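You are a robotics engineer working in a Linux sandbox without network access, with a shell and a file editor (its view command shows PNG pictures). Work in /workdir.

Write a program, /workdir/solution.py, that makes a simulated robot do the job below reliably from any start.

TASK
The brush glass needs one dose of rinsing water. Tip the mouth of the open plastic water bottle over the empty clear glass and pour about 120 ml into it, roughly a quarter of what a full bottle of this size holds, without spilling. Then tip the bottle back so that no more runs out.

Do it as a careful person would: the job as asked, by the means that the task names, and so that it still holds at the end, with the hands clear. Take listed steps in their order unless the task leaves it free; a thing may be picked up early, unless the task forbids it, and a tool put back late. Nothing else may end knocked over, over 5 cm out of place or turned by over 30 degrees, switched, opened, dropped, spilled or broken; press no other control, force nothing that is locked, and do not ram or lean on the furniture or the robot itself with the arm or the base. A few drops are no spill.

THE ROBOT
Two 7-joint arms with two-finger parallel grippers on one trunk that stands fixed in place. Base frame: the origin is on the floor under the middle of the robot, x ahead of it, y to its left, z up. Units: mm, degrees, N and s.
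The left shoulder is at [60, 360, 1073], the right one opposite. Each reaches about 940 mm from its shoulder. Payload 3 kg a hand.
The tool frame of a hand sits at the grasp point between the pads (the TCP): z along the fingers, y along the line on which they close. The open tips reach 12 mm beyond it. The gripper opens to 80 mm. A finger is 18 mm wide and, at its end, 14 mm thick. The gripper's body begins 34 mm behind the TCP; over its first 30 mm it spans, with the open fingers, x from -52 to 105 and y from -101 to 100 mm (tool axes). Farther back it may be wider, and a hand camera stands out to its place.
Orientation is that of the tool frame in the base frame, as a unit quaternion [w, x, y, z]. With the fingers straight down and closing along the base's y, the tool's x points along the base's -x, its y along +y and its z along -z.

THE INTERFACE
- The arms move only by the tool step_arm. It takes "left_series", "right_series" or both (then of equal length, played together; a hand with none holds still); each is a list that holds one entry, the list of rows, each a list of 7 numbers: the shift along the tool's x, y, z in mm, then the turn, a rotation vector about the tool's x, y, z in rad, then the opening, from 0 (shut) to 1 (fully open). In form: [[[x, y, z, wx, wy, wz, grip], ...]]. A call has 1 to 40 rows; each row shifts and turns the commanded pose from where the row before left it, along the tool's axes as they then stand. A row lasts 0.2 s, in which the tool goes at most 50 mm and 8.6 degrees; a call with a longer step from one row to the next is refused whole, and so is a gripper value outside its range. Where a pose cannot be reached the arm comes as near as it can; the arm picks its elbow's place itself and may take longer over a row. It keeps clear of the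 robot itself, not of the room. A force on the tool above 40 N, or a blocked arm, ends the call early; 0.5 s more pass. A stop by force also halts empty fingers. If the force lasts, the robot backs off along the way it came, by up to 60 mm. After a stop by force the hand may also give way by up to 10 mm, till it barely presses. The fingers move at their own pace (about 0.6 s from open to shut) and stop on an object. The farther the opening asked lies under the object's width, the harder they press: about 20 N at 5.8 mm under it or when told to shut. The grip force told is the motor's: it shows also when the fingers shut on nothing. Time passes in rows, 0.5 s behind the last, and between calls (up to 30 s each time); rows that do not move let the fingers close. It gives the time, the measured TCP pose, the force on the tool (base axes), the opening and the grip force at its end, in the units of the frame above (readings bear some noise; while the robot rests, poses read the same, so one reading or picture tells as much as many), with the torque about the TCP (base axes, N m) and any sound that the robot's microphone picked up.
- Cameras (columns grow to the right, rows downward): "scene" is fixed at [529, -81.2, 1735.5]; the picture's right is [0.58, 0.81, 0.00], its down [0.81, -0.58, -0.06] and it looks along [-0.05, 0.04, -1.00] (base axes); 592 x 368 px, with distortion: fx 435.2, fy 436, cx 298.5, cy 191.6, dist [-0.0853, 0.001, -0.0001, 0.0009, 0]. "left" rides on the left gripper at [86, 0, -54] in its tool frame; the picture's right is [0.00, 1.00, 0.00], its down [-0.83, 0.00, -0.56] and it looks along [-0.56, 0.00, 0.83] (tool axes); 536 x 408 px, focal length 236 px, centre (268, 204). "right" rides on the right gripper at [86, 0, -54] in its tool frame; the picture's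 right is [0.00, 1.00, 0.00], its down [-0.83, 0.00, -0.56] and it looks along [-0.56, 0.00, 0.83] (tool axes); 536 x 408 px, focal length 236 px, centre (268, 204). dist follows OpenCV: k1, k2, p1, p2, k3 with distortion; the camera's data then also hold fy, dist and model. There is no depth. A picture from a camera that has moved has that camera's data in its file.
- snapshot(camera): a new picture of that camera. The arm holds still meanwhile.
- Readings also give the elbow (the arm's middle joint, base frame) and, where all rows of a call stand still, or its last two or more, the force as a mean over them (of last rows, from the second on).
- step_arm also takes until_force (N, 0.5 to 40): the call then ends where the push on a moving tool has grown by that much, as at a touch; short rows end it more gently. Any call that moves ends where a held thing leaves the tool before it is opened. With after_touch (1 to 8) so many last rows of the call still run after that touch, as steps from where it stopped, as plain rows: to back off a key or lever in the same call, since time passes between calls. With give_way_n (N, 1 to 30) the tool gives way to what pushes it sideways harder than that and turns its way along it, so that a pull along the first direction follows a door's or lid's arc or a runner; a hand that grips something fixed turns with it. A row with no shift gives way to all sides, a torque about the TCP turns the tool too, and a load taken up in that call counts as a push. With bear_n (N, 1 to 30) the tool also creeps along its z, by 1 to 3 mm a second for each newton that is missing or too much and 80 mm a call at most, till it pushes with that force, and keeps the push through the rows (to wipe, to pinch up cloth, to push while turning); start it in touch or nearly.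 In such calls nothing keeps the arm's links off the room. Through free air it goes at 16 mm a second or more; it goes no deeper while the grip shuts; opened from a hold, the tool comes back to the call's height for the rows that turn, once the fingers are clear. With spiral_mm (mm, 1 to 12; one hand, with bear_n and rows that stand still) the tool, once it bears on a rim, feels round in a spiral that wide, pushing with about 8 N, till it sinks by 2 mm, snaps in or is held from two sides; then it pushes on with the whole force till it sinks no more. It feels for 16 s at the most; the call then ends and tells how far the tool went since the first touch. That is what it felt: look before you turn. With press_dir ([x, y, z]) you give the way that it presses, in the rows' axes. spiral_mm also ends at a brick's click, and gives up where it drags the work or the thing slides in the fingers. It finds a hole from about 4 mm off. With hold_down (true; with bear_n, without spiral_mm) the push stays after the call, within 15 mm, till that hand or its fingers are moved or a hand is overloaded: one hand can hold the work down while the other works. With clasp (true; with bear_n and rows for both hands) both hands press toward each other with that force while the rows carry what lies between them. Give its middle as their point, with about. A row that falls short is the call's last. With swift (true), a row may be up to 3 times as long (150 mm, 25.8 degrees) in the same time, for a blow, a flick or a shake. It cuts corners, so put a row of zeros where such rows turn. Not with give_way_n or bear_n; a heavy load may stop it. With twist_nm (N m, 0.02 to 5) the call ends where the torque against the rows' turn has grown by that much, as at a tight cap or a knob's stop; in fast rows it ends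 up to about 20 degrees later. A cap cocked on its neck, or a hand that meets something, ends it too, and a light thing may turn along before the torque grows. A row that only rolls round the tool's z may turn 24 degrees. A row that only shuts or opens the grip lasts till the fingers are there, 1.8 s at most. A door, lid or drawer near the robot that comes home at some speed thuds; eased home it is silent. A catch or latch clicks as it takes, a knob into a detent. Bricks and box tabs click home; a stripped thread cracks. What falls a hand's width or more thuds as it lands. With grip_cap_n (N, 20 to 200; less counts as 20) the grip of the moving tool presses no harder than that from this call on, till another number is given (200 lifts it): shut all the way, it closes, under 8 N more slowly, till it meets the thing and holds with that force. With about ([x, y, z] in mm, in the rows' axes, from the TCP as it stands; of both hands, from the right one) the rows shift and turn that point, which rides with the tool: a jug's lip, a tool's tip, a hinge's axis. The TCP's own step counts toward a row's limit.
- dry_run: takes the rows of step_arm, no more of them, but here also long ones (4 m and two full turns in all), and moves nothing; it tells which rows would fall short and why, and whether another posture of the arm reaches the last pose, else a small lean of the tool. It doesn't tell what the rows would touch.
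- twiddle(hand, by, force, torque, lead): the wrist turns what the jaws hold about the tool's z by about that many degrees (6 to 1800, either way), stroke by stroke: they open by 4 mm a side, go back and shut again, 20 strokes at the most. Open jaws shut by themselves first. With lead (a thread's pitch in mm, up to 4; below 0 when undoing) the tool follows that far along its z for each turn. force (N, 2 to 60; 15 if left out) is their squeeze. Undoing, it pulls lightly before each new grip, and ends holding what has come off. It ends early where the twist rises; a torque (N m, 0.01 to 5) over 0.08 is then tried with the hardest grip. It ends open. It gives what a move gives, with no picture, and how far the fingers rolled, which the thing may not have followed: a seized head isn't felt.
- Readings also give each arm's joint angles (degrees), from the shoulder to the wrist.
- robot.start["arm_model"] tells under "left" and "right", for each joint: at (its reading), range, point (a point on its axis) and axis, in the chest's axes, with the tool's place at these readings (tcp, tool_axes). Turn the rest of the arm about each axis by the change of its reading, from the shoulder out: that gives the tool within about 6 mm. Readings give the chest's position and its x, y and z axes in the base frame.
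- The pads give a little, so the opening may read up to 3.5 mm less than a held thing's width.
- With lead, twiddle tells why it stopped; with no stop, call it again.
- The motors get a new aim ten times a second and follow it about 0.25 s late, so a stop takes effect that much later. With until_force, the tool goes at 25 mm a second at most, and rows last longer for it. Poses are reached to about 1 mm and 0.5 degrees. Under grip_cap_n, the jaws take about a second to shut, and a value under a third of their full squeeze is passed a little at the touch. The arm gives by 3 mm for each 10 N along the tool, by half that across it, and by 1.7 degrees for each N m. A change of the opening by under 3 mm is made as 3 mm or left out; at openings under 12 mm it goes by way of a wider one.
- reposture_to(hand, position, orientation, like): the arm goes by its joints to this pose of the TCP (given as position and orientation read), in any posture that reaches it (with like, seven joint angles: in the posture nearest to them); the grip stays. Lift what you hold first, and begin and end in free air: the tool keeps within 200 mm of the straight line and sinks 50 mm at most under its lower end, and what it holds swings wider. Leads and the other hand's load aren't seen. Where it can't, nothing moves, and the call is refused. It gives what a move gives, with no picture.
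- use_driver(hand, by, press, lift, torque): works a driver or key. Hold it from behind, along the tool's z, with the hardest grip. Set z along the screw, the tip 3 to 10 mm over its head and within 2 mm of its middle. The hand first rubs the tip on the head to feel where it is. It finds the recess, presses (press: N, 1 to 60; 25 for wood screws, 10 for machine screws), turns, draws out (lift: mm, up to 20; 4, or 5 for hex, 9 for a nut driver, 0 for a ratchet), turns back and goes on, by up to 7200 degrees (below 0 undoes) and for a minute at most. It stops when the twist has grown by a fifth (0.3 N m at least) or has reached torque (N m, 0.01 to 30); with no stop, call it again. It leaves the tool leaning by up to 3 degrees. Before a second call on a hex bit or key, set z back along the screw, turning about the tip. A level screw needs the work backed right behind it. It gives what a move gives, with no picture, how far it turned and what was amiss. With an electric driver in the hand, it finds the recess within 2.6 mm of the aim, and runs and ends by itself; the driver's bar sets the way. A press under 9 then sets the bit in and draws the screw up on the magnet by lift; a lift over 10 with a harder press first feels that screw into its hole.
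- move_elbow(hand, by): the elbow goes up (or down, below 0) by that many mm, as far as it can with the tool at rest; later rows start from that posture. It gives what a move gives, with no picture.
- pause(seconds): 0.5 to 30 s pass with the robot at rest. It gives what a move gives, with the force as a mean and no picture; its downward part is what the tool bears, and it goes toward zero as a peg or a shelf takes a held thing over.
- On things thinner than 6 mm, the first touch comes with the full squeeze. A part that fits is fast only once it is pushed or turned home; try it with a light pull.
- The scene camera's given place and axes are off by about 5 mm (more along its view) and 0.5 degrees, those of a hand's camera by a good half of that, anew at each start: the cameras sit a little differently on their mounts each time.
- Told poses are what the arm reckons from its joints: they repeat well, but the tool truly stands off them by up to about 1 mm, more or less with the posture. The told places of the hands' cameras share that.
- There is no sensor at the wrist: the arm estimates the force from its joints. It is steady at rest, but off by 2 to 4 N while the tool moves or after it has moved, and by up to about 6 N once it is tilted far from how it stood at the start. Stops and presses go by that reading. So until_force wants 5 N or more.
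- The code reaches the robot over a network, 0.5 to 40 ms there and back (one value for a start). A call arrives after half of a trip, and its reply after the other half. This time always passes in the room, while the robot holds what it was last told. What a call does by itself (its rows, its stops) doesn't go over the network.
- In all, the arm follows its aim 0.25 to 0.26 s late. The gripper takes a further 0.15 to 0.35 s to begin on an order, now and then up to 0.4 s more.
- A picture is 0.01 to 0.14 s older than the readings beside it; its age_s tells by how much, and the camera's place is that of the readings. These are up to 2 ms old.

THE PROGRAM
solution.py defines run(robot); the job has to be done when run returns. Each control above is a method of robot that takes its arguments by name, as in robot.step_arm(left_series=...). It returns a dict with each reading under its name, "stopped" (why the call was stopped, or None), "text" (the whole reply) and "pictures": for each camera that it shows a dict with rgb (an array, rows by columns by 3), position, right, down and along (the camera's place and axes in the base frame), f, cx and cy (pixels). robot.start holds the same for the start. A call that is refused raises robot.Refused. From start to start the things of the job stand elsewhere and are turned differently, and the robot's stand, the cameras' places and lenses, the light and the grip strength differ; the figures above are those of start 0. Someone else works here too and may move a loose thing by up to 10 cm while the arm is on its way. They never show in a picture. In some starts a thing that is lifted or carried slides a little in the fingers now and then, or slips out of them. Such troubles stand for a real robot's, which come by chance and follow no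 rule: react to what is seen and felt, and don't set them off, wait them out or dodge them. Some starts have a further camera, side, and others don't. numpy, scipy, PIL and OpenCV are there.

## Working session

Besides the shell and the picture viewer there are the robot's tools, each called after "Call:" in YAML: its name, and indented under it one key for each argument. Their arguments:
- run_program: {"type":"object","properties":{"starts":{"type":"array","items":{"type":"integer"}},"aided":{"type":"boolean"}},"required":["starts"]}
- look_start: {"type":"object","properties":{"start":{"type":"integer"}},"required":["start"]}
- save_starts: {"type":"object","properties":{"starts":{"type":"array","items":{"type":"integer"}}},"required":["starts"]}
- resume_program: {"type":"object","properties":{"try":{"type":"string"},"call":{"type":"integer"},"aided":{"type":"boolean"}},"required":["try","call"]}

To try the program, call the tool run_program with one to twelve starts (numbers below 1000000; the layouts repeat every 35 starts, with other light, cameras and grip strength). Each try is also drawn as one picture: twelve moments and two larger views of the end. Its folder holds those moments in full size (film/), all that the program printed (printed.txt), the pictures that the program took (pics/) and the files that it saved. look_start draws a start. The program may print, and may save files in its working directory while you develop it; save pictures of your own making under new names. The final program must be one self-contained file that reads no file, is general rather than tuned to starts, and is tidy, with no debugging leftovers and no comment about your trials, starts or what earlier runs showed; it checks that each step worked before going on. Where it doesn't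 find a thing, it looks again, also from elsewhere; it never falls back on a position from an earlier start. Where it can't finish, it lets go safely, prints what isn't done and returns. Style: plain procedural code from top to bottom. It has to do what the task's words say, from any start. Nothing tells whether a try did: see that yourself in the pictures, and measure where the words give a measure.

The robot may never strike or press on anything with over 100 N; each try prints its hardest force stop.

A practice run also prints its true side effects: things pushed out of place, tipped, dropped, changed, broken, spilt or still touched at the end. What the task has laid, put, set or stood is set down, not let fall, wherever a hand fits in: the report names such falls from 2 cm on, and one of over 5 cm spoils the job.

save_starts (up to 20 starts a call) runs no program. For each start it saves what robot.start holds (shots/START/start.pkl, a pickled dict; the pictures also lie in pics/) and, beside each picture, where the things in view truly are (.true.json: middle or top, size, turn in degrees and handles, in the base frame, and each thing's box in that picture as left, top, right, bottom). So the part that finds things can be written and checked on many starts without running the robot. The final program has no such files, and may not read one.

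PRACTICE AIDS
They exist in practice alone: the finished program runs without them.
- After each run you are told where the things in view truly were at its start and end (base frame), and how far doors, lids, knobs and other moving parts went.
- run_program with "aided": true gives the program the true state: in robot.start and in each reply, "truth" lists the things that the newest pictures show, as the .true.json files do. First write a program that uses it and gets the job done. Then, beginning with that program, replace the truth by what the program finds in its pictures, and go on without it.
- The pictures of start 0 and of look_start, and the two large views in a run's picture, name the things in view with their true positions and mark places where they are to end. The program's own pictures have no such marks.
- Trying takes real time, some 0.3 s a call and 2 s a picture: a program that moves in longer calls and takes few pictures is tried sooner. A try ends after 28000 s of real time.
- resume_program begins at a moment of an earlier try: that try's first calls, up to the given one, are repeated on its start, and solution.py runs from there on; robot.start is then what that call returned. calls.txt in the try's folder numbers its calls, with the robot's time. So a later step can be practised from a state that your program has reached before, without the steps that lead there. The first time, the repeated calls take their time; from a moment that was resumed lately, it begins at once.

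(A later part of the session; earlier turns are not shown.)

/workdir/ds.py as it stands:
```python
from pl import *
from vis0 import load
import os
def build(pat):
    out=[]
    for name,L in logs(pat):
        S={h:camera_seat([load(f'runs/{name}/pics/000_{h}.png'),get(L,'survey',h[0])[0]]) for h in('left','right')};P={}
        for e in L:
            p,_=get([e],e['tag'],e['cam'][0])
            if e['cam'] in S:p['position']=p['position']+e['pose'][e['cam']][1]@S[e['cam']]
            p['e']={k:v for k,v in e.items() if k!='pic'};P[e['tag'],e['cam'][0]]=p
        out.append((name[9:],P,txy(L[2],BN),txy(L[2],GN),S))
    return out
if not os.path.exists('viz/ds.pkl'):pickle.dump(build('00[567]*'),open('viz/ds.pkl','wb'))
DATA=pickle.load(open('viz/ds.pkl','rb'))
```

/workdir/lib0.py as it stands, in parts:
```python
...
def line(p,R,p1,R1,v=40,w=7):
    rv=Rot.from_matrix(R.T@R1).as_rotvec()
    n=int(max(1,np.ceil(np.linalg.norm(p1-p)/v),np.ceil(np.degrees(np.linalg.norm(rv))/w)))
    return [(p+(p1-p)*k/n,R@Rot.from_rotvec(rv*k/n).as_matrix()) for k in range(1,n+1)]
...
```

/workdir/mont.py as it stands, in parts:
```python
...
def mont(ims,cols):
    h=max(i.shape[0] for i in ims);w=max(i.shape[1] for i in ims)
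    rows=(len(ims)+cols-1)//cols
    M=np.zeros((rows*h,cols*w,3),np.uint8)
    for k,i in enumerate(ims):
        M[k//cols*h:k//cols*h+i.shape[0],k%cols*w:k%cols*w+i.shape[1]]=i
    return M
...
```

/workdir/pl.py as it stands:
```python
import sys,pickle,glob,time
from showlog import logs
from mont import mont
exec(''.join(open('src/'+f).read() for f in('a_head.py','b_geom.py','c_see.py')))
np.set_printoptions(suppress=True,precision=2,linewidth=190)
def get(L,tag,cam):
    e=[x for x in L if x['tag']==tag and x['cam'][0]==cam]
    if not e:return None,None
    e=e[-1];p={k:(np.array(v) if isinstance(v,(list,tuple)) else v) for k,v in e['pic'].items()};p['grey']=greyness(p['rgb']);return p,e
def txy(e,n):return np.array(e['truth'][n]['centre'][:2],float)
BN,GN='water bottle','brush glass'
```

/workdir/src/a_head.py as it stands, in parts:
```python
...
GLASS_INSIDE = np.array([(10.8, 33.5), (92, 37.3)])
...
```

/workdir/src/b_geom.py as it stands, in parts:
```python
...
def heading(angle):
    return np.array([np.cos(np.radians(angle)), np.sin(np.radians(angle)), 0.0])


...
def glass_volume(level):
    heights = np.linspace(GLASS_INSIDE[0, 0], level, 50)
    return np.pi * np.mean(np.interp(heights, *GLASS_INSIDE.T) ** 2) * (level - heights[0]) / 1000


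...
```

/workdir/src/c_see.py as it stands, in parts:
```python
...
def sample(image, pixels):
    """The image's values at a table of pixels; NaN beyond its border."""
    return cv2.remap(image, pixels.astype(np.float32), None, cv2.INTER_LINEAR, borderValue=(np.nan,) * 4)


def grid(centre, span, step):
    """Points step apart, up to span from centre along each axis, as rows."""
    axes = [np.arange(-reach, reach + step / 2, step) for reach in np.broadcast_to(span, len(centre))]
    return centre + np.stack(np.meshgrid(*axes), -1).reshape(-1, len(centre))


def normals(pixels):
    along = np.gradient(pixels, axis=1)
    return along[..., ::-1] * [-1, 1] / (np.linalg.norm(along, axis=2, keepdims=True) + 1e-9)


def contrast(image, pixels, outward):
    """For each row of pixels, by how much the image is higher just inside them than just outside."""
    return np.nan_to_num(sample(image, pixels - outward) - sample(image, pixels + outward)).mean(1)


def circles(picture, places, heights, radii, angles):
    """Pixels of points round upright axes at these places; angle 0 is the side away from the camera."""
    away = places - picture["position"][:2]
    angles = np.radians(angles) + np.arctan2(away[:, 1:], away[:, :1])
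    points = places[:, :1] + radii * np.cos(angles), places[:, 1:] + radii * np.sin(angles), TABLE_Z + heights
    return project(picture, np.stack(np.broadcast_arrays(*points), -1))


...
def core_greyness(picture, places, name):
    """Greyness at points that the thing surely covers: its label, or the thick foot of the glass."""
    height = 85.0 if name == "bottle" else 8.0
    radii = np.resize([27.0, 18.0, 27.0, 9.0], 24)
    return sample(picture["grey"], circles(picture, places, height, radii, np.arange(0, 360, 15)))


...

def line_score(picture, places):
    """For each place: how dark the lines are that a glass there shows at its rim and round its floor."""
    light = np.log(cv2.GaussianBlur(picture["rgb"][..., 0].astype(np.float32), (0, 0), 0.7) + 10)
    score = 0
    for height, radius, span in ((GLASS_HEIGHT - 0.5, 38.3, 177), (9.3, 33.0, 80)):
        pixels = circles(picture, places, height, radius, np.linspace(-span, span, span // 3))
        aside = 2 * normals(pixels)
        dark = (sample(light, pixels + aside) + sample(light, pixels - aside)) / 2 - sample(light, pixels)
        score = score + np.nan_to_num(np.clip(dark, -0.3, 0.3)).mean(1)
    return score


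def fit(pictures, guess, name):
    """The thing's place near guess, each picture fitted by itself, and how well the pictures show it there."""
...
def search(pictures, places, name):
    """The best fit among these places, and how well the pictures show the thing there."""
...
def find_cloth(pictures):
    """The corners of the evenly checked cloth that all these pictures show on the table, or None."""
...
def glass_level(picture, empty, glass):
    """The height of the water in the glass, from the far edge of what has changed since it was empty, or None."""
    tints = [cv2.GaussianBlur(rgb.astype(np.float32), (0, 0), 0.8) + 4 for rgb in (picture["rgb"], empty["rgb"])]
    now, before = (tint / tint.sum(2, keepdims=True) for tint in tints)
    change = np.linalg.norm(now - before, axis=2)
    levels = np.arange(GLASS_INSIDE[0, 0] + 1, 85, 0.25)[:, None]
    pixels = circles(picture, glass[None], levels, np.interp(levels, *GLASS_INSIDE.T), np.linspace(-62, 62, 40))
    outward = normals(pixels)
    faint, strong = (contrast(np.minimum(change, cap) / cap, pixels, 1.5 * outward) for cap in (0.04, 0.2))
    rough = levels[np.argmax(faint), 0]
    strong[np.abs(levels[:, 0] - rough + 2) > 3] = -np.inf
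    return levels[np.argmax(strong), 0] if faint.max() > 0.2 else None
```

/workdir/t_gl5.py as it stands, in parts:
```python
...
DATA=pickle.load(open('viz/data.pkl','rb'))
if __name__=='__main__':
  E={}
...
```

View /workdir/viz/s.png

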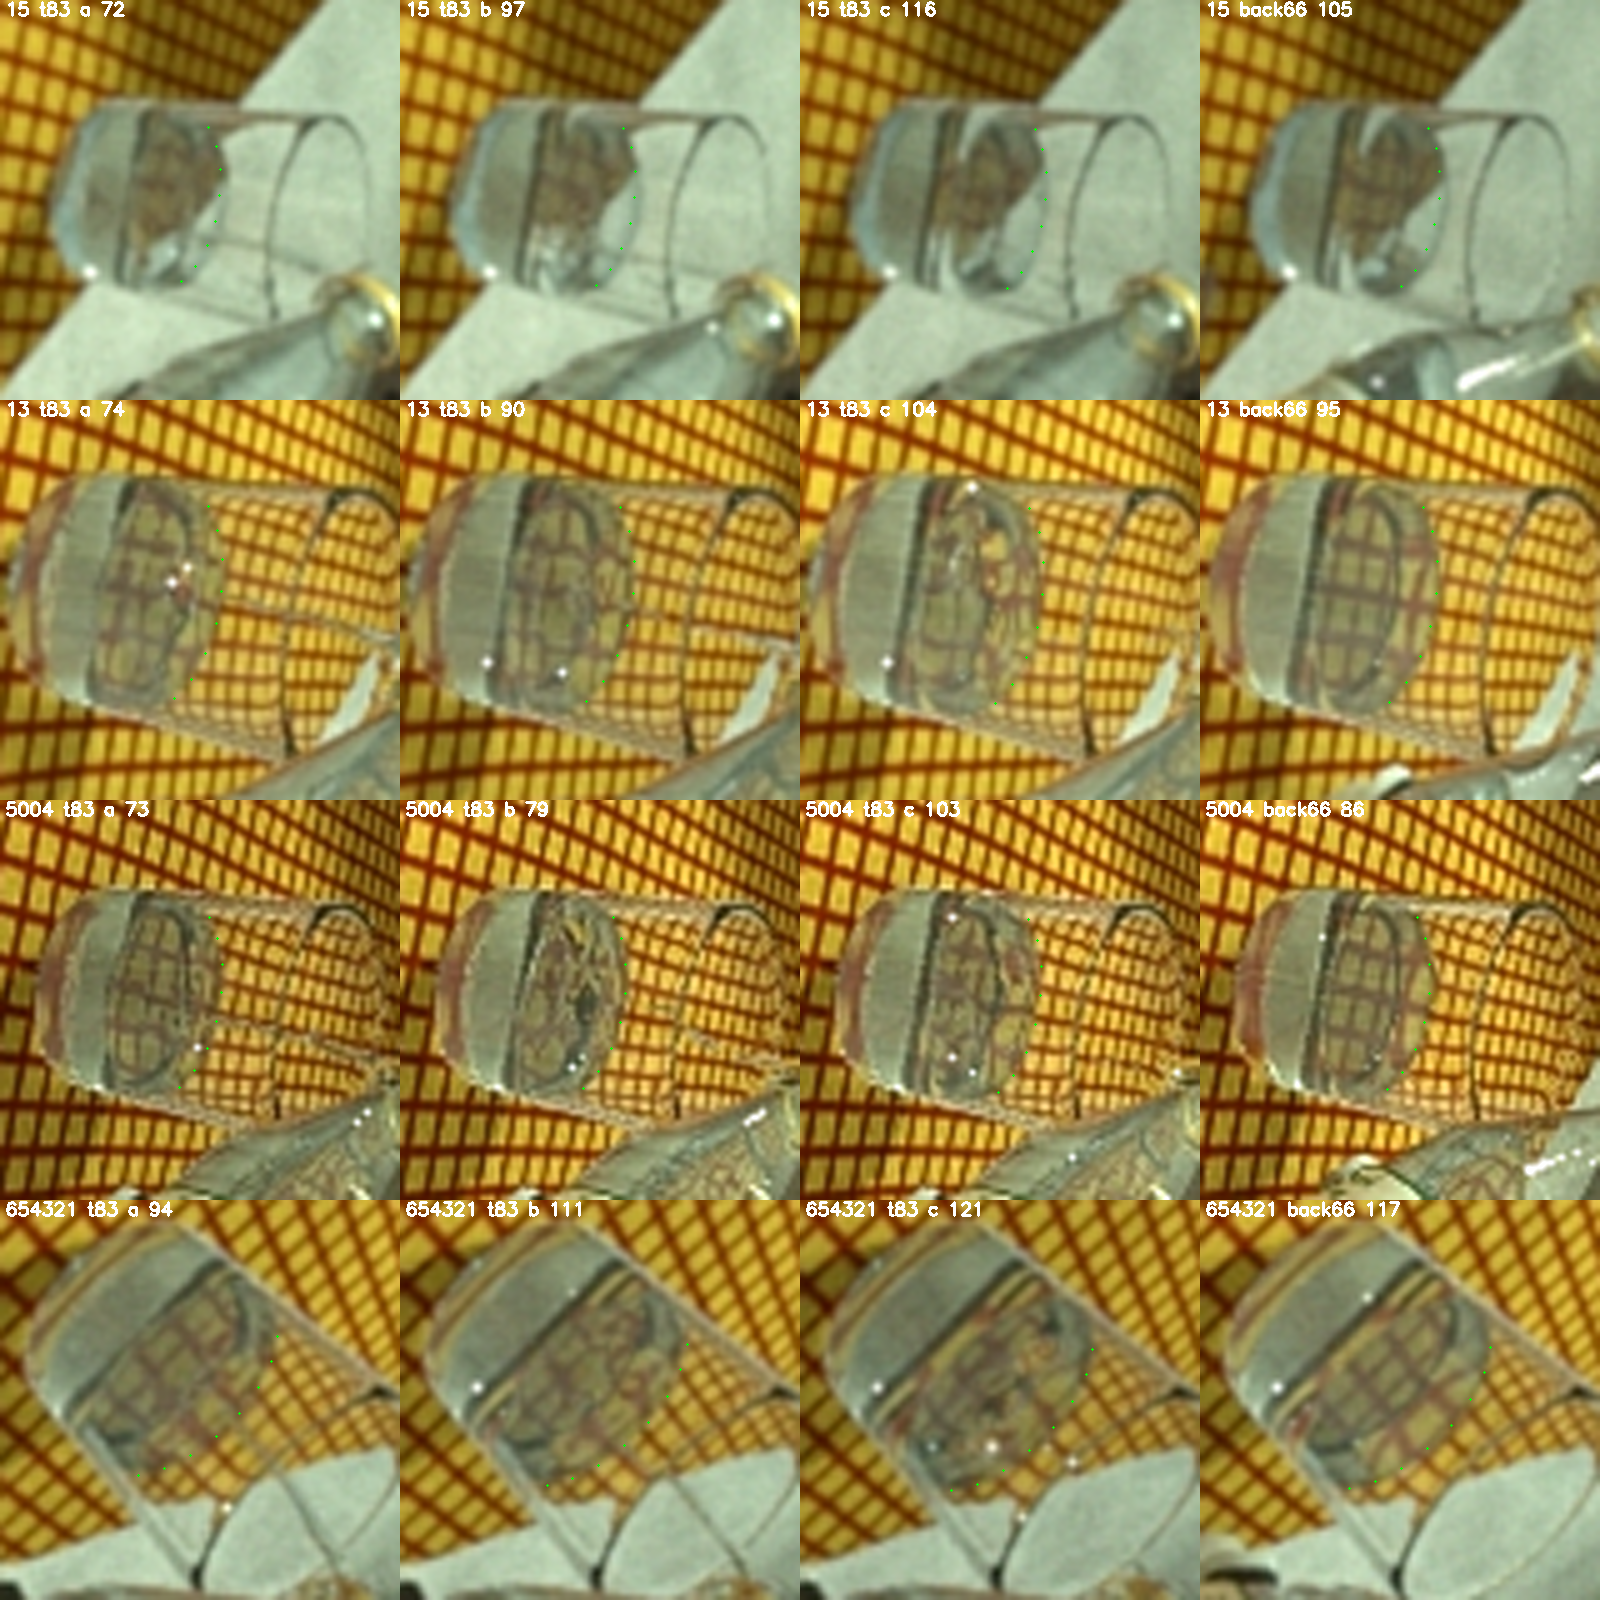

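```bash
cd /workdir && cat > t_gl8.py <<'E'
from ds import *
def prof(picture,empty,glass,sig=0.8):
    tints = [cv2.GaussianBlur(rgb.astype(np.float32), (0, 0), sig) + 4 for rgb in (picture["rgb"], empty["rgb"])]
    now, before = (tint / tint.sum(2, keepdims=True) for tint in tints)
    change = np.linalg.norm(now - before, axis=2)
    levels = np.arange(GLASS_INSIDE[0, 0] - 6, 85, 0.25)[:, None]
    pixels = circles(picture, glass[None], levels, np.interp(levels, *GLASS_INSIDE.T), np.linspace(-62, 62, 40))
    return levels[:,0],change,pixels
def lev2(picture,empty,glass,cap=0.12,sig=0.8):
    levels,change,pixels=prof(picture,empty,glass,sig)
    faint=contrast(np.minimum(change,0.04)/0.04,pixels,1.5*normals(pixels))
    rough=levels[np.argmax(faint)]
    p=sample(np.minimum(change,cap),pixels).mean(1)
    inner=p[(levels>rough-8)&(levels<rough-3)].mean();outer=p[(levels>rough+2)&(levels<rough+6)].mean()
    w=(levels>rough-5)&(levels<=rough+3)
    return rough-5+8*np.clip((p[w]-outer)/(inner-outer),0,1).mean(),rough,faint.max()
if __name__=='__main__':
  tags=('t81 c','t83 b','t83 c','back66');R=[]
  import matplotlib;matplotlib.use('Agg');import matplotlib.pyplot as plt
  fig,ax=plt.subplots(5,5,figsize=(18,13));ax=ax.ravel();k=0
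  for name,P,B,G,S in DATA:
    if ('back66','l') not in P:continue
    e=P['t66','l'];g,_=fit([e],G,'glass')
    r=[[glass_volume(glass_level(P[t,'l'],e,g)) for t in tags],[glass_volume(lev2(P[t,'l'],e,g)[0]) for t in tags],[glass_volume(lev2(P[t,'l'],e,g)[1]) for t in tags],[glass_volume(lev2(P[t,'l'],e,g,0.06,0.6)[0]) for t in tags]]
    R.append(r);print(name.ljust(7),*np.round(r).astype(int))
    for t in tags[2:]:
        l,c,px=prof(P[t,'l'],e,g);ax[k].plot(l,sample(np.minimum(c,0.12),px).mean(1))
    ax[k].set_xlim(20,60);ax[k].set_title(name);ax[k].grid();k+=1
  R=np.array(R);print(R.mean(0),R.std(0),(R[:,:,2]-R[:,:,3]).std(0),(R[:,:,3]-R[:,:,0]).std(0),(R[:,:,2]-R[:,:,0]).std(0),sep='\n')
  plt.tight_layout();plt.savefig('viz/s.png',dpi=80)
E
python3 t_gl8.py
```

```text
Traceback (most recent call last):
  File "/workdir/t_gl8.py", line 19, in <module>
    import matplotlib;matplotlib.use('Agg');import matplotlib.pyplot as plt
    ^^^^^^^^^^^^^^^^^
ModuleNotFoundError: No module named 'matplotlib'
```

```bash
cd /workdir && python3 - <<'E'
s=open('t_gl8.py').read()
s=s.replace("""  import matplotlib;matplotlib.use('Agg');import matplotlib.pyplot as plt
  fig,ax=plt.subplots(5,5,figsize=(18,13));ax=ax.ravel();k=0
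""","  ims=[]\n")
s=s.replace("""    for t in tags[2:]:
        l,c,px=prof(P[t,'l'],e,g);ax[k].plot(l,sample(np.minimum(c,0.12),px).mean(1))
    ax[k].set_xlim(20,60);ax[k].set_title(name);ax[k].grid();k+=1
""","""    im=np.full((200,300,3),255,np.uint8);cv2.putText(im,name,(200,15),0,0.5,(0,0,0))
    for x in range(0,300,50):cv2.line(im,(x,0),(x,200),(200,200,200))
    for t,col in zip(tags[2:],((255,0,0),(0,0,255))):
        l,c,px=prof(P[t,'l'],e,g);cv2.polylines(im,[np.c_[(l-25)*10,195-1500*sample(np.minimum(c,0.12),px).mean(1)].astype(np.int32)],False,col)
    ims.append(im)
""").replace("plt.tight_layout();plt.savefig('viz/s.png',dpi=80)","cv2.imwrite('viz/s.png',mont(ims,5))")
open('t_gl8.py','w').write(s)
E
python3 t_gl8.py
```

```text
0       [ 64  94 103  99] [ 68  97 108 105] [ 75 105 115 113] [ 70 100 111 108]
15      [ 55  97 116 105] [ 63  96 112 107] [ 70 101 116 112] [ 65  97 113 108]
2       [ 64  92 104  99] [ 66  94 109 103] [ 73 100 117 110] [ 69  96 113 106]
4       [ 58  96 106 104] [ 69 100 112 107] [ 76 106 120 114] [ 71 102 116 110]
11      [ 70  97 115 113] [ 77 106 118 117] [ 85 113 126 124] [ 81 109 121 120]
13      [ 63  90 104  95] [ 73  97 109 104] [ 80 105 116 112] [ 76 100 112 108]
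17      [ 66  91 103  99] [ 70  94 105 103] [ 77 102 111 110] [ 73  97 107 106]
22      [ 67  97 114 108] [ 74  99 115 109] [ 78 106 122 115] [ 76 103 118 112]
26      [ 65  95 108 101] [ 68  96 109 102] [ 74 102 114 107] [ 71  98 111 104]
29      [ 57  82 106  97] [ 68  89 116 102] [ 75  98 122 111] [ 70  93 118 105]
3       [ 62  98 106 104] [ 69 101 111 107] [ 76 107 118 113] [ 72 103 113 110]
32      [57 89 97 96] [ 60  91 102 100] [ 68  99 109 107] [ 64  94 105 103]
6       [ 54  88 105  98] [ 61  92 106 102] [ 69 100 114 109] [ 64  95 109 105]
7       [ 62  94 107  99] [ 64  98 111 105] [ 70 105 117 113] [ 66 101 114 109]
8       [ 67  95 105 103] [ 71  99 114 110] [ 77 106 122 118] [ 74 102 116 114]
9       [ 71  97 105 105] [ 74 100 112 111] [ 81 107 121 120] [ 77 103 116 115]
1031    [63 90 99 97] [ 65  96 104 103] [ 72 104 111 110] [ 68  99 107 106]
115     [ 73 103 117 107] [ 75 106 120 112] [ 82 115 126 121] [ 78 109 123 116]
123456  [ 61  96 110 109] [ 71 101 115 113] [ 79 109 123 120] [ 75 105 118 116]
20021   [ 69 102 108 105] [ 75 105 113 114] [ 82 111 121 122] [ 78 108 117 117]
300018  [ 70 100 106 106] [ 76 105 115 110] [ 84 113 123 117] [ 79 109 119 113]
40      [ 62  90 105 100] [ 67  95 109 105] [ 74 103 117 113] [ 70  99 113 109]
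5004    [ 54  79 103  86] [ 64  86 106  91] [ 71  94 114  97] [ 67  90 109  94]
654321  [ 80 111 121 117] [ 86 115 129 125] [ 94 122 136 133] [ 90 118 132 129]
77777   [ 73  98 110 108] [ 77 102 116 115] [ 83 110 123 122] [ 79 106 119 118]
[[ 64.23  94.48 107.37 102.34]
 [ 69.98  98.37 111.8  107.27]
 [ 76.95 105.73 118.91 114.61]
 [ 72.89 101.38 114.82 110.34]]
[[6.31 6.35 5.57 6.41]
 [5.82 6.03 5.61 6.67]
 [5.91 6.05 5.64 6.88]
 [5.96 6.11 5.62 6.75]]
[3.97 3.63 3.59 3.54]
[4.83 3.62 3.63 3.54]
[5.94 3.43 3.14 3.29]
```

View /workdir/viz/s.png

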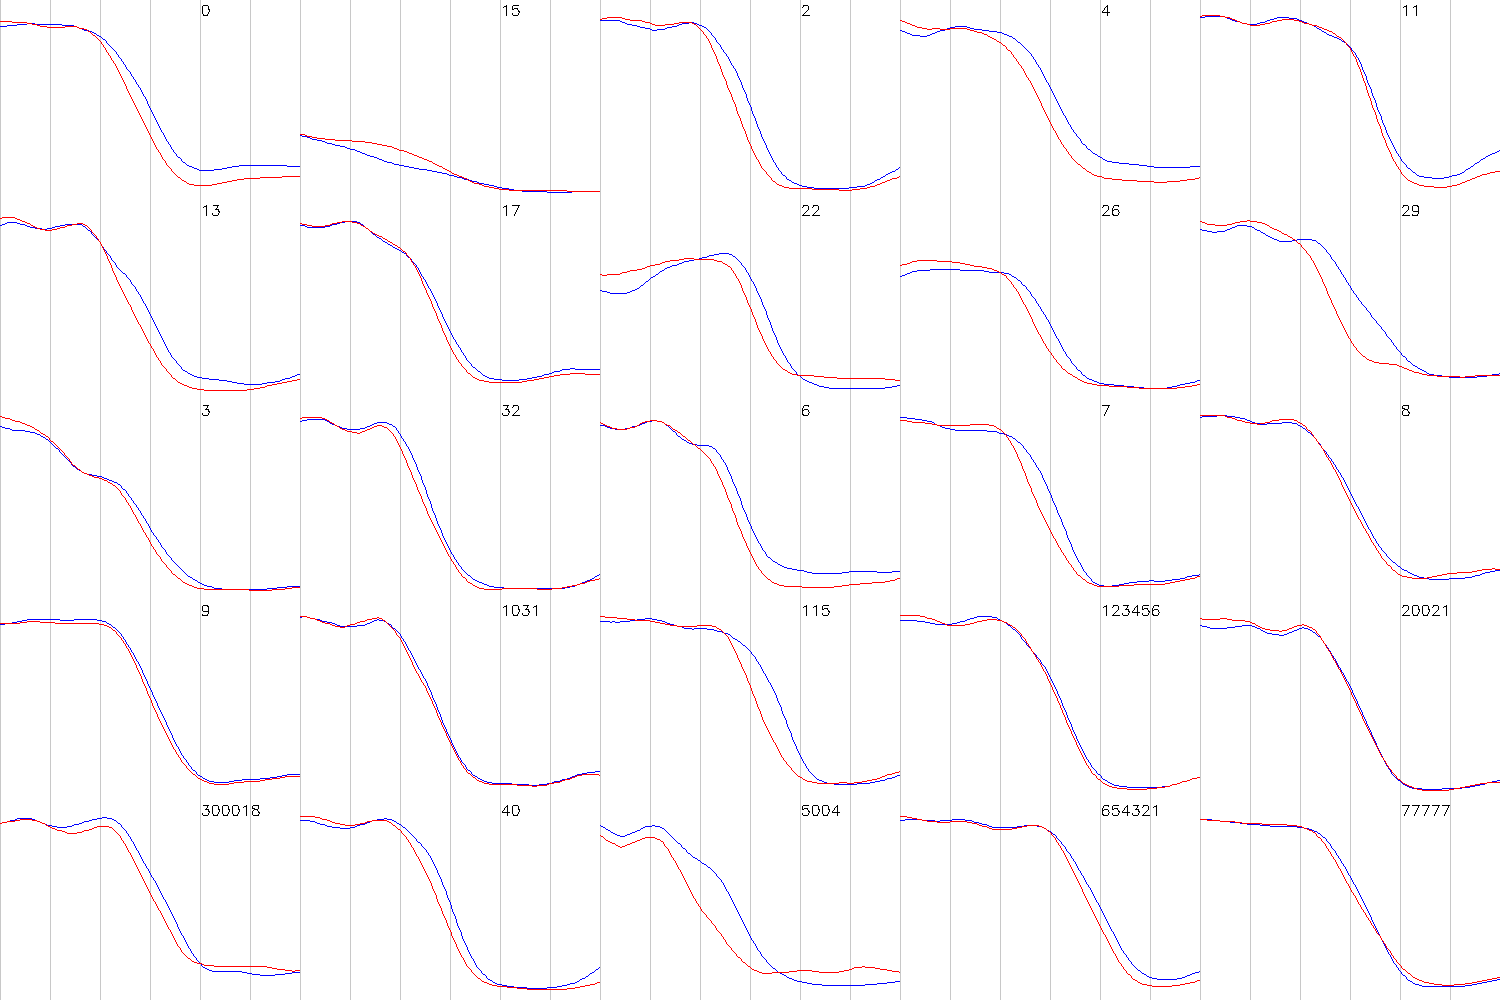

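```bash
cd /workdir && python3 - <<'E'
s=open('src/c_see.py').read()
a=s.index('    outward = normals(pixels)\n    faint, strong')
s=s[:a]+'''    outward = normals(pixels)
    score = contrast(np.minimum(change / 0.04, 1), pixels + outward, 1.5 * outward)
    return levels[np.argmax(score), 0] if score.max() > 0.2 else None


'''
s=s.replace('''def line_score(''','''def glass_gone(picture, glass):
    """Whether the picture shows bare cloth where the glass stood; a hidden glass hasn't gone."""
    return (core_greyness(picture, grid(glass, 9, 3), "glass") < 0.04).mean(1).min() > 0.2


def line_score(''')
open('src/c_see.py','w').write(s)
E
cat > t_gone.py <<'E'
from ds import *
rng=np.random.default_rng(0);det={}
for name,P,B,G,S in DATA:
    ps=[P['survey',c] for c in 'lrs'];g,_=fit(ps,G,'glass');s=name.ljust(7)
    for k,p in P.items():
        f=(core_greyness(p, grid(g, 9, 3), "glass") < 0.04).mean(1).min()
        if f>0.05:s+=' %s/%s %.2f'%(*k,f)
        if k in(('survey','s'),('far','r'),('over','r'),('park','l'),('high','l'),('low','l')):
            for d in(25,35,50,100):det.setdefault((k,d),[]).extend(glass_gone(p,G+d*heading(a)[:2]) for a in range(0,360,45))
    if ('after far','r') in P:s+=' | after far %.2f'%fit([P['after far','r']],B,'bottle')[1]
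    if ('back66','l') in P:
        e=P['t66','l'];g,_=fit([e],G,'glass');s+=' %s'%[round(glass_volume(glass_level(P[t,'l'],e,g))) for t in('t81 c','t83 c','back66')]
    cl=find_cloth(ps[:2]);s+=' edge %.0f'%((cl@[.7071,.7071]).min())
    print(s)
for k,v in det.items():print(k,'%.2f'%np.mean(v),end='; ')
E
python3 t_gone.py; cat t_plan.py; cat t_all.py | head -3; python3 t_all.py
```

```text
0       | after far 0.62 [67, 107, 105] edge 312
15      | after far 0.72 [58, 106, 101] edge 310
2       | after far 0.54 [66, 110, 104] edge 409
4       | after far 0.65 [69, 112, 107] edge 409
11      | after far 0.60 [77, 118, 116] edge 406
13      | after far 0.55 [73, 108, 105] edge 311
17      | after far 0.69 [69, 105, 104] edge 361
22      | after far 0.68 [71, 115, 107] edge 361
26      | after far 0.57 [67, 106, 102] edge 311
29      | after far 0.60 [67, 114, 103] edge 315
3       | after far 0.63 [69, 111, 106] edge 359
32      | after far 0.61 [61, 102, 100] edge 361
6       survey/s 0.08 | after far 0.47 [61, 106, 102] edge 364
7       | after far 0.72 [62, 109, 106] edge 364
8       | after far 0.50 [71, 114, 110] edge 414
9       | after far 0.56 [74, 114, 112] edge 359
1031    | after far 0.69 [64, 105, 104] edge 356
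115     | after far 0.62 [74, 119, 113] edge 411
123456  | after far 0.58 [72, 116, 113] edge 409
20021   | after far 0.55 [74, 113, 115] edge 307
257     edge 357
300018  | after far 0.65 [76, 116, 110] edge 314
40      | after far 0.52 [68, 110, 105] edge 353
5004    | after far 0.52 [63, 105, 89] edge 309
654321  | after far 0.63 [87, 129, 127] edge 315
77777   | after far 0.73 [75, 116, 115] edge 360
(('survey', 's'), 25) 0.16; (('survey', 's'), 35) 0.43; (('survey', 's'), 50) 0.73; (('survey', 's'), 100) 0.85; (('far', 'r'), 25) 0.00; (('far', 'r'), 35) 0.08; (('far', 'r'), 50) 0.17; (('far', 'r'), 100) 0.31; (('park', 'l'), 25) 0.00; (('park', 'l'), 35) 0.07; (('park', 'l'), 50) 0.35; (('park', 'l'), 100) 0.49; (('high', 'l'), 25) 0.02; (('high', 'l'), 35) 0.33; (('high', 'l'), 50) 0.61; (('high', 'l'), 100) 0.75; (('low', 'l'), 25) 0.00; (('low', 'l'), 35) 0.12; (('low', 'l'), 50) 0.55; (('low', 'l'), 100) 0.57; (('over', 'r'), 25) 0.01; (('over', 'r'), 35) 0.11; (('over', 'r'), 50) 0.16; (('over', 'r'), 100) 0.24; import pickle,json,glob,time,sys
exec(open('src/a_head.py').read()+open('src/b_geom.py').read())
def arm_of(d,h):
    arm={k:np.array(v,float) for k,v in d['arm_model'][h].items()};arm['point']+=d['chest position'];arm['tcp']+=d['chest position'];arm['axis']/=np.linalg.norm(arm['axis'],axis=1)[:,None];return arm
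def truth(s):
    T={}
    for f in glob.glob(f'shots/{s}/pics/*.true.json'):
        for t in json.load(open(f))['things']:T[t['name']]=np.array(t['centre'][:2])
    return T['water bottle'],T['brush glass']
if __name__=='__main__':
  np.set_printoptions(suppress=True,precision=0,linewidth=170)
  for s in range(35):
    d=pickle.load(open(f'shots/{s}/start.pkl','rb'));a=arm_of(d,'right');l=arm_of(d,'left');B,G=truth(s)
    t=time.time();P=plan_grip(a,B,G);t=time.time()-t
    if P is None:print(s,None);continue
    way=approach_poses(B,P['yaw'],P['height']);q=P['posture'];r1=joint_room(a,way,q)
    for p in way:q=solve_arm(a,p,q)
    foot=np.array([-P['height'],0,4.]);qg=q;pour,r2=plan_pour(a,q,way[-1],G,foot)
    W=plan_watch(l,l['at'],G,pour,foot)
    if W is None:print('nowatch');continue
    ql=solve_arm(l,W['low'],W['posture']);c=W['low'][0]+W['low'][1]@CAMERA_PLACE
    print(s,'%.1fs yaw %.0f h %.0f gap %.0f room %.0f %.0f'%(t,P['yaw'],P['height'],clearance(HAND_POINTS,between(way,20,10),G),r1,r2),[round(x) for x in pour.values()],'watch',round(np.linalg.norm(c[:2]-G)),round(bearing(G-c[:2])-pour['toward']),ql)
from ds import *
for name,P,B,G,S in DATA:
    ps=[P['survey',c] for c in 'lrs'];t=time.time();cl=find_cloth(ps[:2]);Q=grid(WORK_MIDDLE,600,6);Q=Q[(cloth_margin(cl,Q)>15)&(np.linalg.norm(Q-[60,-360],axis=1)<REACH)]
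0      1.0s [-4. -5.] 1.72 / 0.90 [-68. 481.] | [-1. -1.] 2.12 / 0.90 [ 97. 426.] margin [18. 94.]
15     0.9s [-4. -2.] 1.95 / 0.71 [ 8. 20.] | [-1. -4.] 1.65 / 0.77 [ 352. -455.] margin [100.  14.]
2      0.8s [-7.  1.] 1.69 / 0.53 [ 2. -9.] | [-1. -2.] 2.23 / 0.56 [-69. 330.] margin [217. 131.]
4      0.8s [-12.   1.] 2.02 / 0.77 [-45.  -8.] | [-4.  0.] 1.97 / 0.83 [-206.  441.] margin [220. 112.]
11     0.9s [-6. -1.] 1.68 / 0.54 [-199.   -7.] | [-1. -2.] 2.25 / 0.62 [-54. 446.] margin [107. 219.]
13     1.0s [-4. -3.] 2.01 / 0.75 [-264.  568.] | [ 1. -3.] 1.77 / 0.86 [-36. 301.] margin [218. 173.]
17     1.0s [-0.  1.] 1.72 / 0.38 [-317.  638.] | [ 1. -1.] 2.30 / 0.51 [-20. 510.] margin [ 49. 165.]
22     1.0s [-1. -1.] 1.09 / 0.69 [-211.  696.] | [-5. -4.] 2.04 / 0.59 [290. 216.] margin [64. 49.]
26     1.1s [ 1. -1.] 1.52 / 0.56 [-16. 522.] | [-2.  1.] 2.30 / 0.55 [217. 323.] margin [22. 34.]
29     1.2s [-3. -1.] 1.91 / 1.03 [-265.  655.] | [-3. -2.] 2.22 / 1.01 [139. 361.] margin [ 38. 107.]
3      1.1s [-9.  4.] 1.77 / 0.63 [-212.  649.] | [-0. -2.] 2.11 / 0.73 [73.  9.] margin [194.  59.]
32     1.1s [-6. -3.] 1.62 / 0.53 [-248.  456.] | [0. 2.] 1.62 / 0.57 [-126.  491.] margin [139. 245.]
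6      1.0s [-0.  3.] 1.81 / 1.05 [-212.  605.] | [-2. -1.] 1.86 / 1.04 [ 62. 168.] margin [133. 113.]
7      1.2s [-4.  1.] 2.16 / 0.82 [-59. 407.] | [-3. -0.] 2.54 / 0.68 [ 86. 387.] margin [ 58. 139.]
8      0.8s [-3.  3.] 1.83 / 0.76 [-170.  421.] | [ 2. -1.] 2.35 / 0.64 [ 34. 201.] margin [179. 206.]
9      1.0s [-5.  1.] 1.89 / 0.60 [-4. -9.] | [-2. -0.] 1.92 / 0.44 [ 36. 246.] margin [197.  88.]
1031   1.0s [-2. -1.] 1.79 / 0.66 [-139.  571.] | [-2. -1.] 2.44 / 0.69 [-50. 351.] margin [194.  86.]
115    0.8s [-9.  4.] 2.21 / 0.70 [-6.  0.] | [-4. -2.] 1.99 / 0.64 [ 143. -175.] margin [114.  97.]
123456 1.0s [-8.  3.] 1.93 / 0.95 [-0.  2.] | [ 0. -0.] 2.02 / 0.77 [-47. 445.] margin [105. 216.]
20021  1.0s [-9.  2.] 1.88 / 0.70 [-217.  507.] | [-1. -3.] 2.13 / 0.74 [-121.  370.] margin [211. 182.]
257    1.0s [-2. -1.] 2.05 / 0.70 [-124.  399.] | [-2. -1.] 1.86 / 0.73 [ 49. 224.] margin [191. 197.]
300018 1.1s [1. 2.] 1.81 / 0.85 [-348.  269.] | [ 1. -3.] 1.34 / 0.52 [163. 342.] margin [56. 85.]
40     0.9s [-6.  1.] 1.89 / 0.58 [-230.  456.] | [-1. -3.] 2.25 / 0.76 [ 222. -146.] margin [223. 232.]
5004   1.2s [-3.  1.] 2.01 / 1.03 [-317.  550.] | [ 4. -4.] 1.91 / 1.09 [ 55. 221.] margin [185. 215.]
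654321 1.0s [-9.  3.] 1.86 / 0.84 [-217.  621.] | [-4.  0.] 2.12 / 0.72 [-65. 321.] margin [204. 100.]
77777  1.0s [-2.  2.] 2.00 / 0.88 [-4. -2.] | [-1.  0.] 2.33 / 0.45 [ 56. 415.] margin [ 58. 137.]
```

```bash
cd /workdir && cat > t_gone2.py <<'E'
from ds import *
K=(('survey','s'),('over','r'),('far','r'),('park','l'),('high','l'),('high2','l'),('low','l'),('t66','l'))
print(K)
for name,P,B,G,S in DATA:
    s=name.ljust(7)
    for k in K:
        if k not in P:s+=' '*14;continue
        p=P[k];t=time.time();g,sc=search([p],grid(G+[33,-41],150,6),'glass');t=time.time()-t
        Q=grid(G,120,6);Q=Q[np.linalg.norm(Q-G,axis=1)>45];f,sf=search([p],Q,'glass')
        s+=' |%3.0f %.2f/%.2f'%(np.linalg.norm(g-G),sc,sf)
    print(s,'%.2f'%t)
E
python3 t_gone2.py
```

```text
(('survey', 's'), ('over', 'r'), ('far', 'r'), ('park', 'l'), ('high', 'l'), ('high2', 'l'), ('low', 'l'), ('t66', 'l'))
0       |  9 0.79/0.25               |  1 0.87/0.27 |228 0.50/0.27 |  6 0.69/0.15               |  7 0.75/0.21 |  6 0.76/0.21 0.08
15      |123 0.40/0.40               |247 0.01/0.01 | 12 0.46/0.30 |  0 0.47/0.17               |  2 0.46/0.26 |  3 0.45/0.11 0.08
2       |  7 0.68/0.30               |  1 0.21/0.10 | 96 0.42/0.42 |101 0.34/0.36               |  1 0.88/0.30 |  6 0.89/0.24 0.09
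4       | 11 0.52/0.24               |103 0.16/0.16 |129 0.26/0.26 |  2 0.62/0.17               |  2 0.78/0.28 |  2 0.77/0.18 0.08
11      |  4 0.79/0.11 |  1 0.64/0.32 |  2 1.01/0.22 |  6 0.68/0.37 |  4 0.87/0.27 |  4 0.87/0.47 |  4 0.96/0.37 |  5 0.93/0.36 0.08
13      | 23 0.70/0.40 | 95 0.11/0.11 |118 0.03/0.03 |  7 0.63/0.40 |  1 0.71/0.21 |  1 0.71/0.48 |  1 0.85/0.35 |  2 0.77/0.19 0.09
17      |  8 0.69/0.37 |  0 0.62/0.29 |  2 0.79/0.28 |  6 0.69/0.29 |  1 0.76/0.22 |  1 0.72/0.39 |  1 0.91/0.24 |  1 0.95/0.22 0.11
22      |113 0.31/0.31 |247 0.01/0.01 |247 0.01/0.01 |  3 0.68/0.29 |  0 0.85/0.24 |  0 0.84/0.27 |  1 0.88/0.26 |  1 0.87/0.30 0.08
26      | 29 0.41/0.27 |133 0.11/0.11 | 86 0.09/0.09 |  2 0.74/0.25 |  1 0.73/0.31 |  2 0.79/0.29 |  1 0.79/0.24 |  1 0.86/0.25 0.08
29      |  8 0.62/0.24 |140 0.04/0.04 |247 0.01/0.01 |  2 0.68/0.41 |  1 0.69/0.22 |  1 0.63/0.40 |  1 0.70/0.27 |  1 0.70/0.24 0.09
3       |  7 0.60/0.29 |218 0.23/0.07 |  3 0.19/0.07 |123 0.19/0.19 |117 0.20/0.20 |  2 0.63/0.46 |  2 0.63/0.15 |  3 0.62/0.16 0.09
32      | 15 0.57/0.52 |  1 0.53/0.44 |107 0.41/0.41 |  2 0.79/0.49 |  2 0.75/0.57 |  3 0.74/0.44 |  2 0.76/0.21 |  3 0.81/0.31 0.12
6       | 13 0.49/0.33 |247 0.01/0.01 |247 0.01/0.01 |  6 0.60/0.22 |  2 0.76/0.18 |  2 0.75/0.49 |  2 0.85/0.32 |  2 0.86/0.32 0.08
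7       | 10 0.86/0.29 |  1 0.70/0.39 |  1 1.05/0.30 |  5 0.73/0.39 |  4 0.77/0.32 |  4 0.78/0.27 |  4 0.88/0.30 |  4 0.85/0.32 0.08
8       |  2 0.83/0.42 | 68 0.14/0.14 |113 0.09/0.09 |  1 0.56/0.26 |  2 0.75/0.22 |  2 0.70/0.45 |  3 0.87/0.19 |  2 0.86/0.29 0.08
9       |  2 0.67/0.15 |128 0.05/0.05 | 35 0.04/0.04 | 50 0.16/0.18 |  5 0.52/0.19 |  5 0.73/0.18 |  5 0.86/0.18 |  6 0.80/0.18 0.09
1031    | 17 0.75/0.35 | 79 0.07/0.07 | 47 0.09/0.19 |125 0.39/0.39 |  1 0.54/0.36 |  1 0.80/0.40 |  1 0.91/0.21 |  1 0.90/0.22 0.08
115     |  6 0.74/0.59 |  2 0.43/0.32 |127 0.19/0.27 |153 0.44/0.44 |  5 0.78/0.46 |  4 0.84/0.36 |  6 0.89/0.35 |  6 0.85/0.27 0.08
123456  |  2 0.67/0.23 |  3 0.53/0.22 |  3 0.70/0.22 |  3 0.73/0.22 |  0 0.72/0.16 |  0 0.72/0.52 |  0 0.81/0.40 |  1 0.76/0.33 0.08
20021   |  5 0.71/0.28 |122 0.26/0.26 | 63 0.19/0.19 | 62 0.36/0.48 |  5 0.75/0.30 |  5 0.73/0.53 |  4 0.87/0.25 |  6 0.87/0.24 0.08
257     | 12 0.51/0.46 |147 0.28/0.28 | 97 0.23/0.23 | 86 0.35/0.39 |  2 0.77/0.35 |  1 0.92/0.49 |  2 0.90/0.41 |  1 0.96/0.40 0.10
300018  |214 0.29/0.36 |247 0.01/0.01 |247 0.01/0.01 |  2 0.64/0.20 |  1 0.84/0.17 |  2 0.79/0.46 |  2 0.93/0.23 |  2 0.89/0.31 0.10
40      |  4 0.72/0.41 |116 0.28/0.30 |  0 0.59/0.23 |  5 0.34/0.27 |  2 0.82/0.16 |  2 0.75/0.50 |  1 0.85/0.25 |  1 0.84/0.22 0.13
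5004    | 10 0.50/0.25 |247 0.01/0.03 |247 0.01/0.01 |  3 0.56/0.25 |  3 0.82/0.26 |  3 0.75/0.41 |  3 0.83/0.39 |  3 0.72/0.24 0.09
654321  |  5 0.80/0.29 | 97 0.07/0.08 |148 0.06/0.06 |  5 0.34/0.27 |  0 0.65/0.14 |  0 0.62/0.54 |  0 0.63/0.22 |  0 0.63/0.22 0.14
77777   |  2 0.86/0.32 |  1 0.93/0.45 |  2 1.05/0.33 |  5 0.55/0.36 |  4 0.65/0.23 |  4 0.62/0.34 |  6 0.68/0.26 |  6 0.65/0.32 0.09
```

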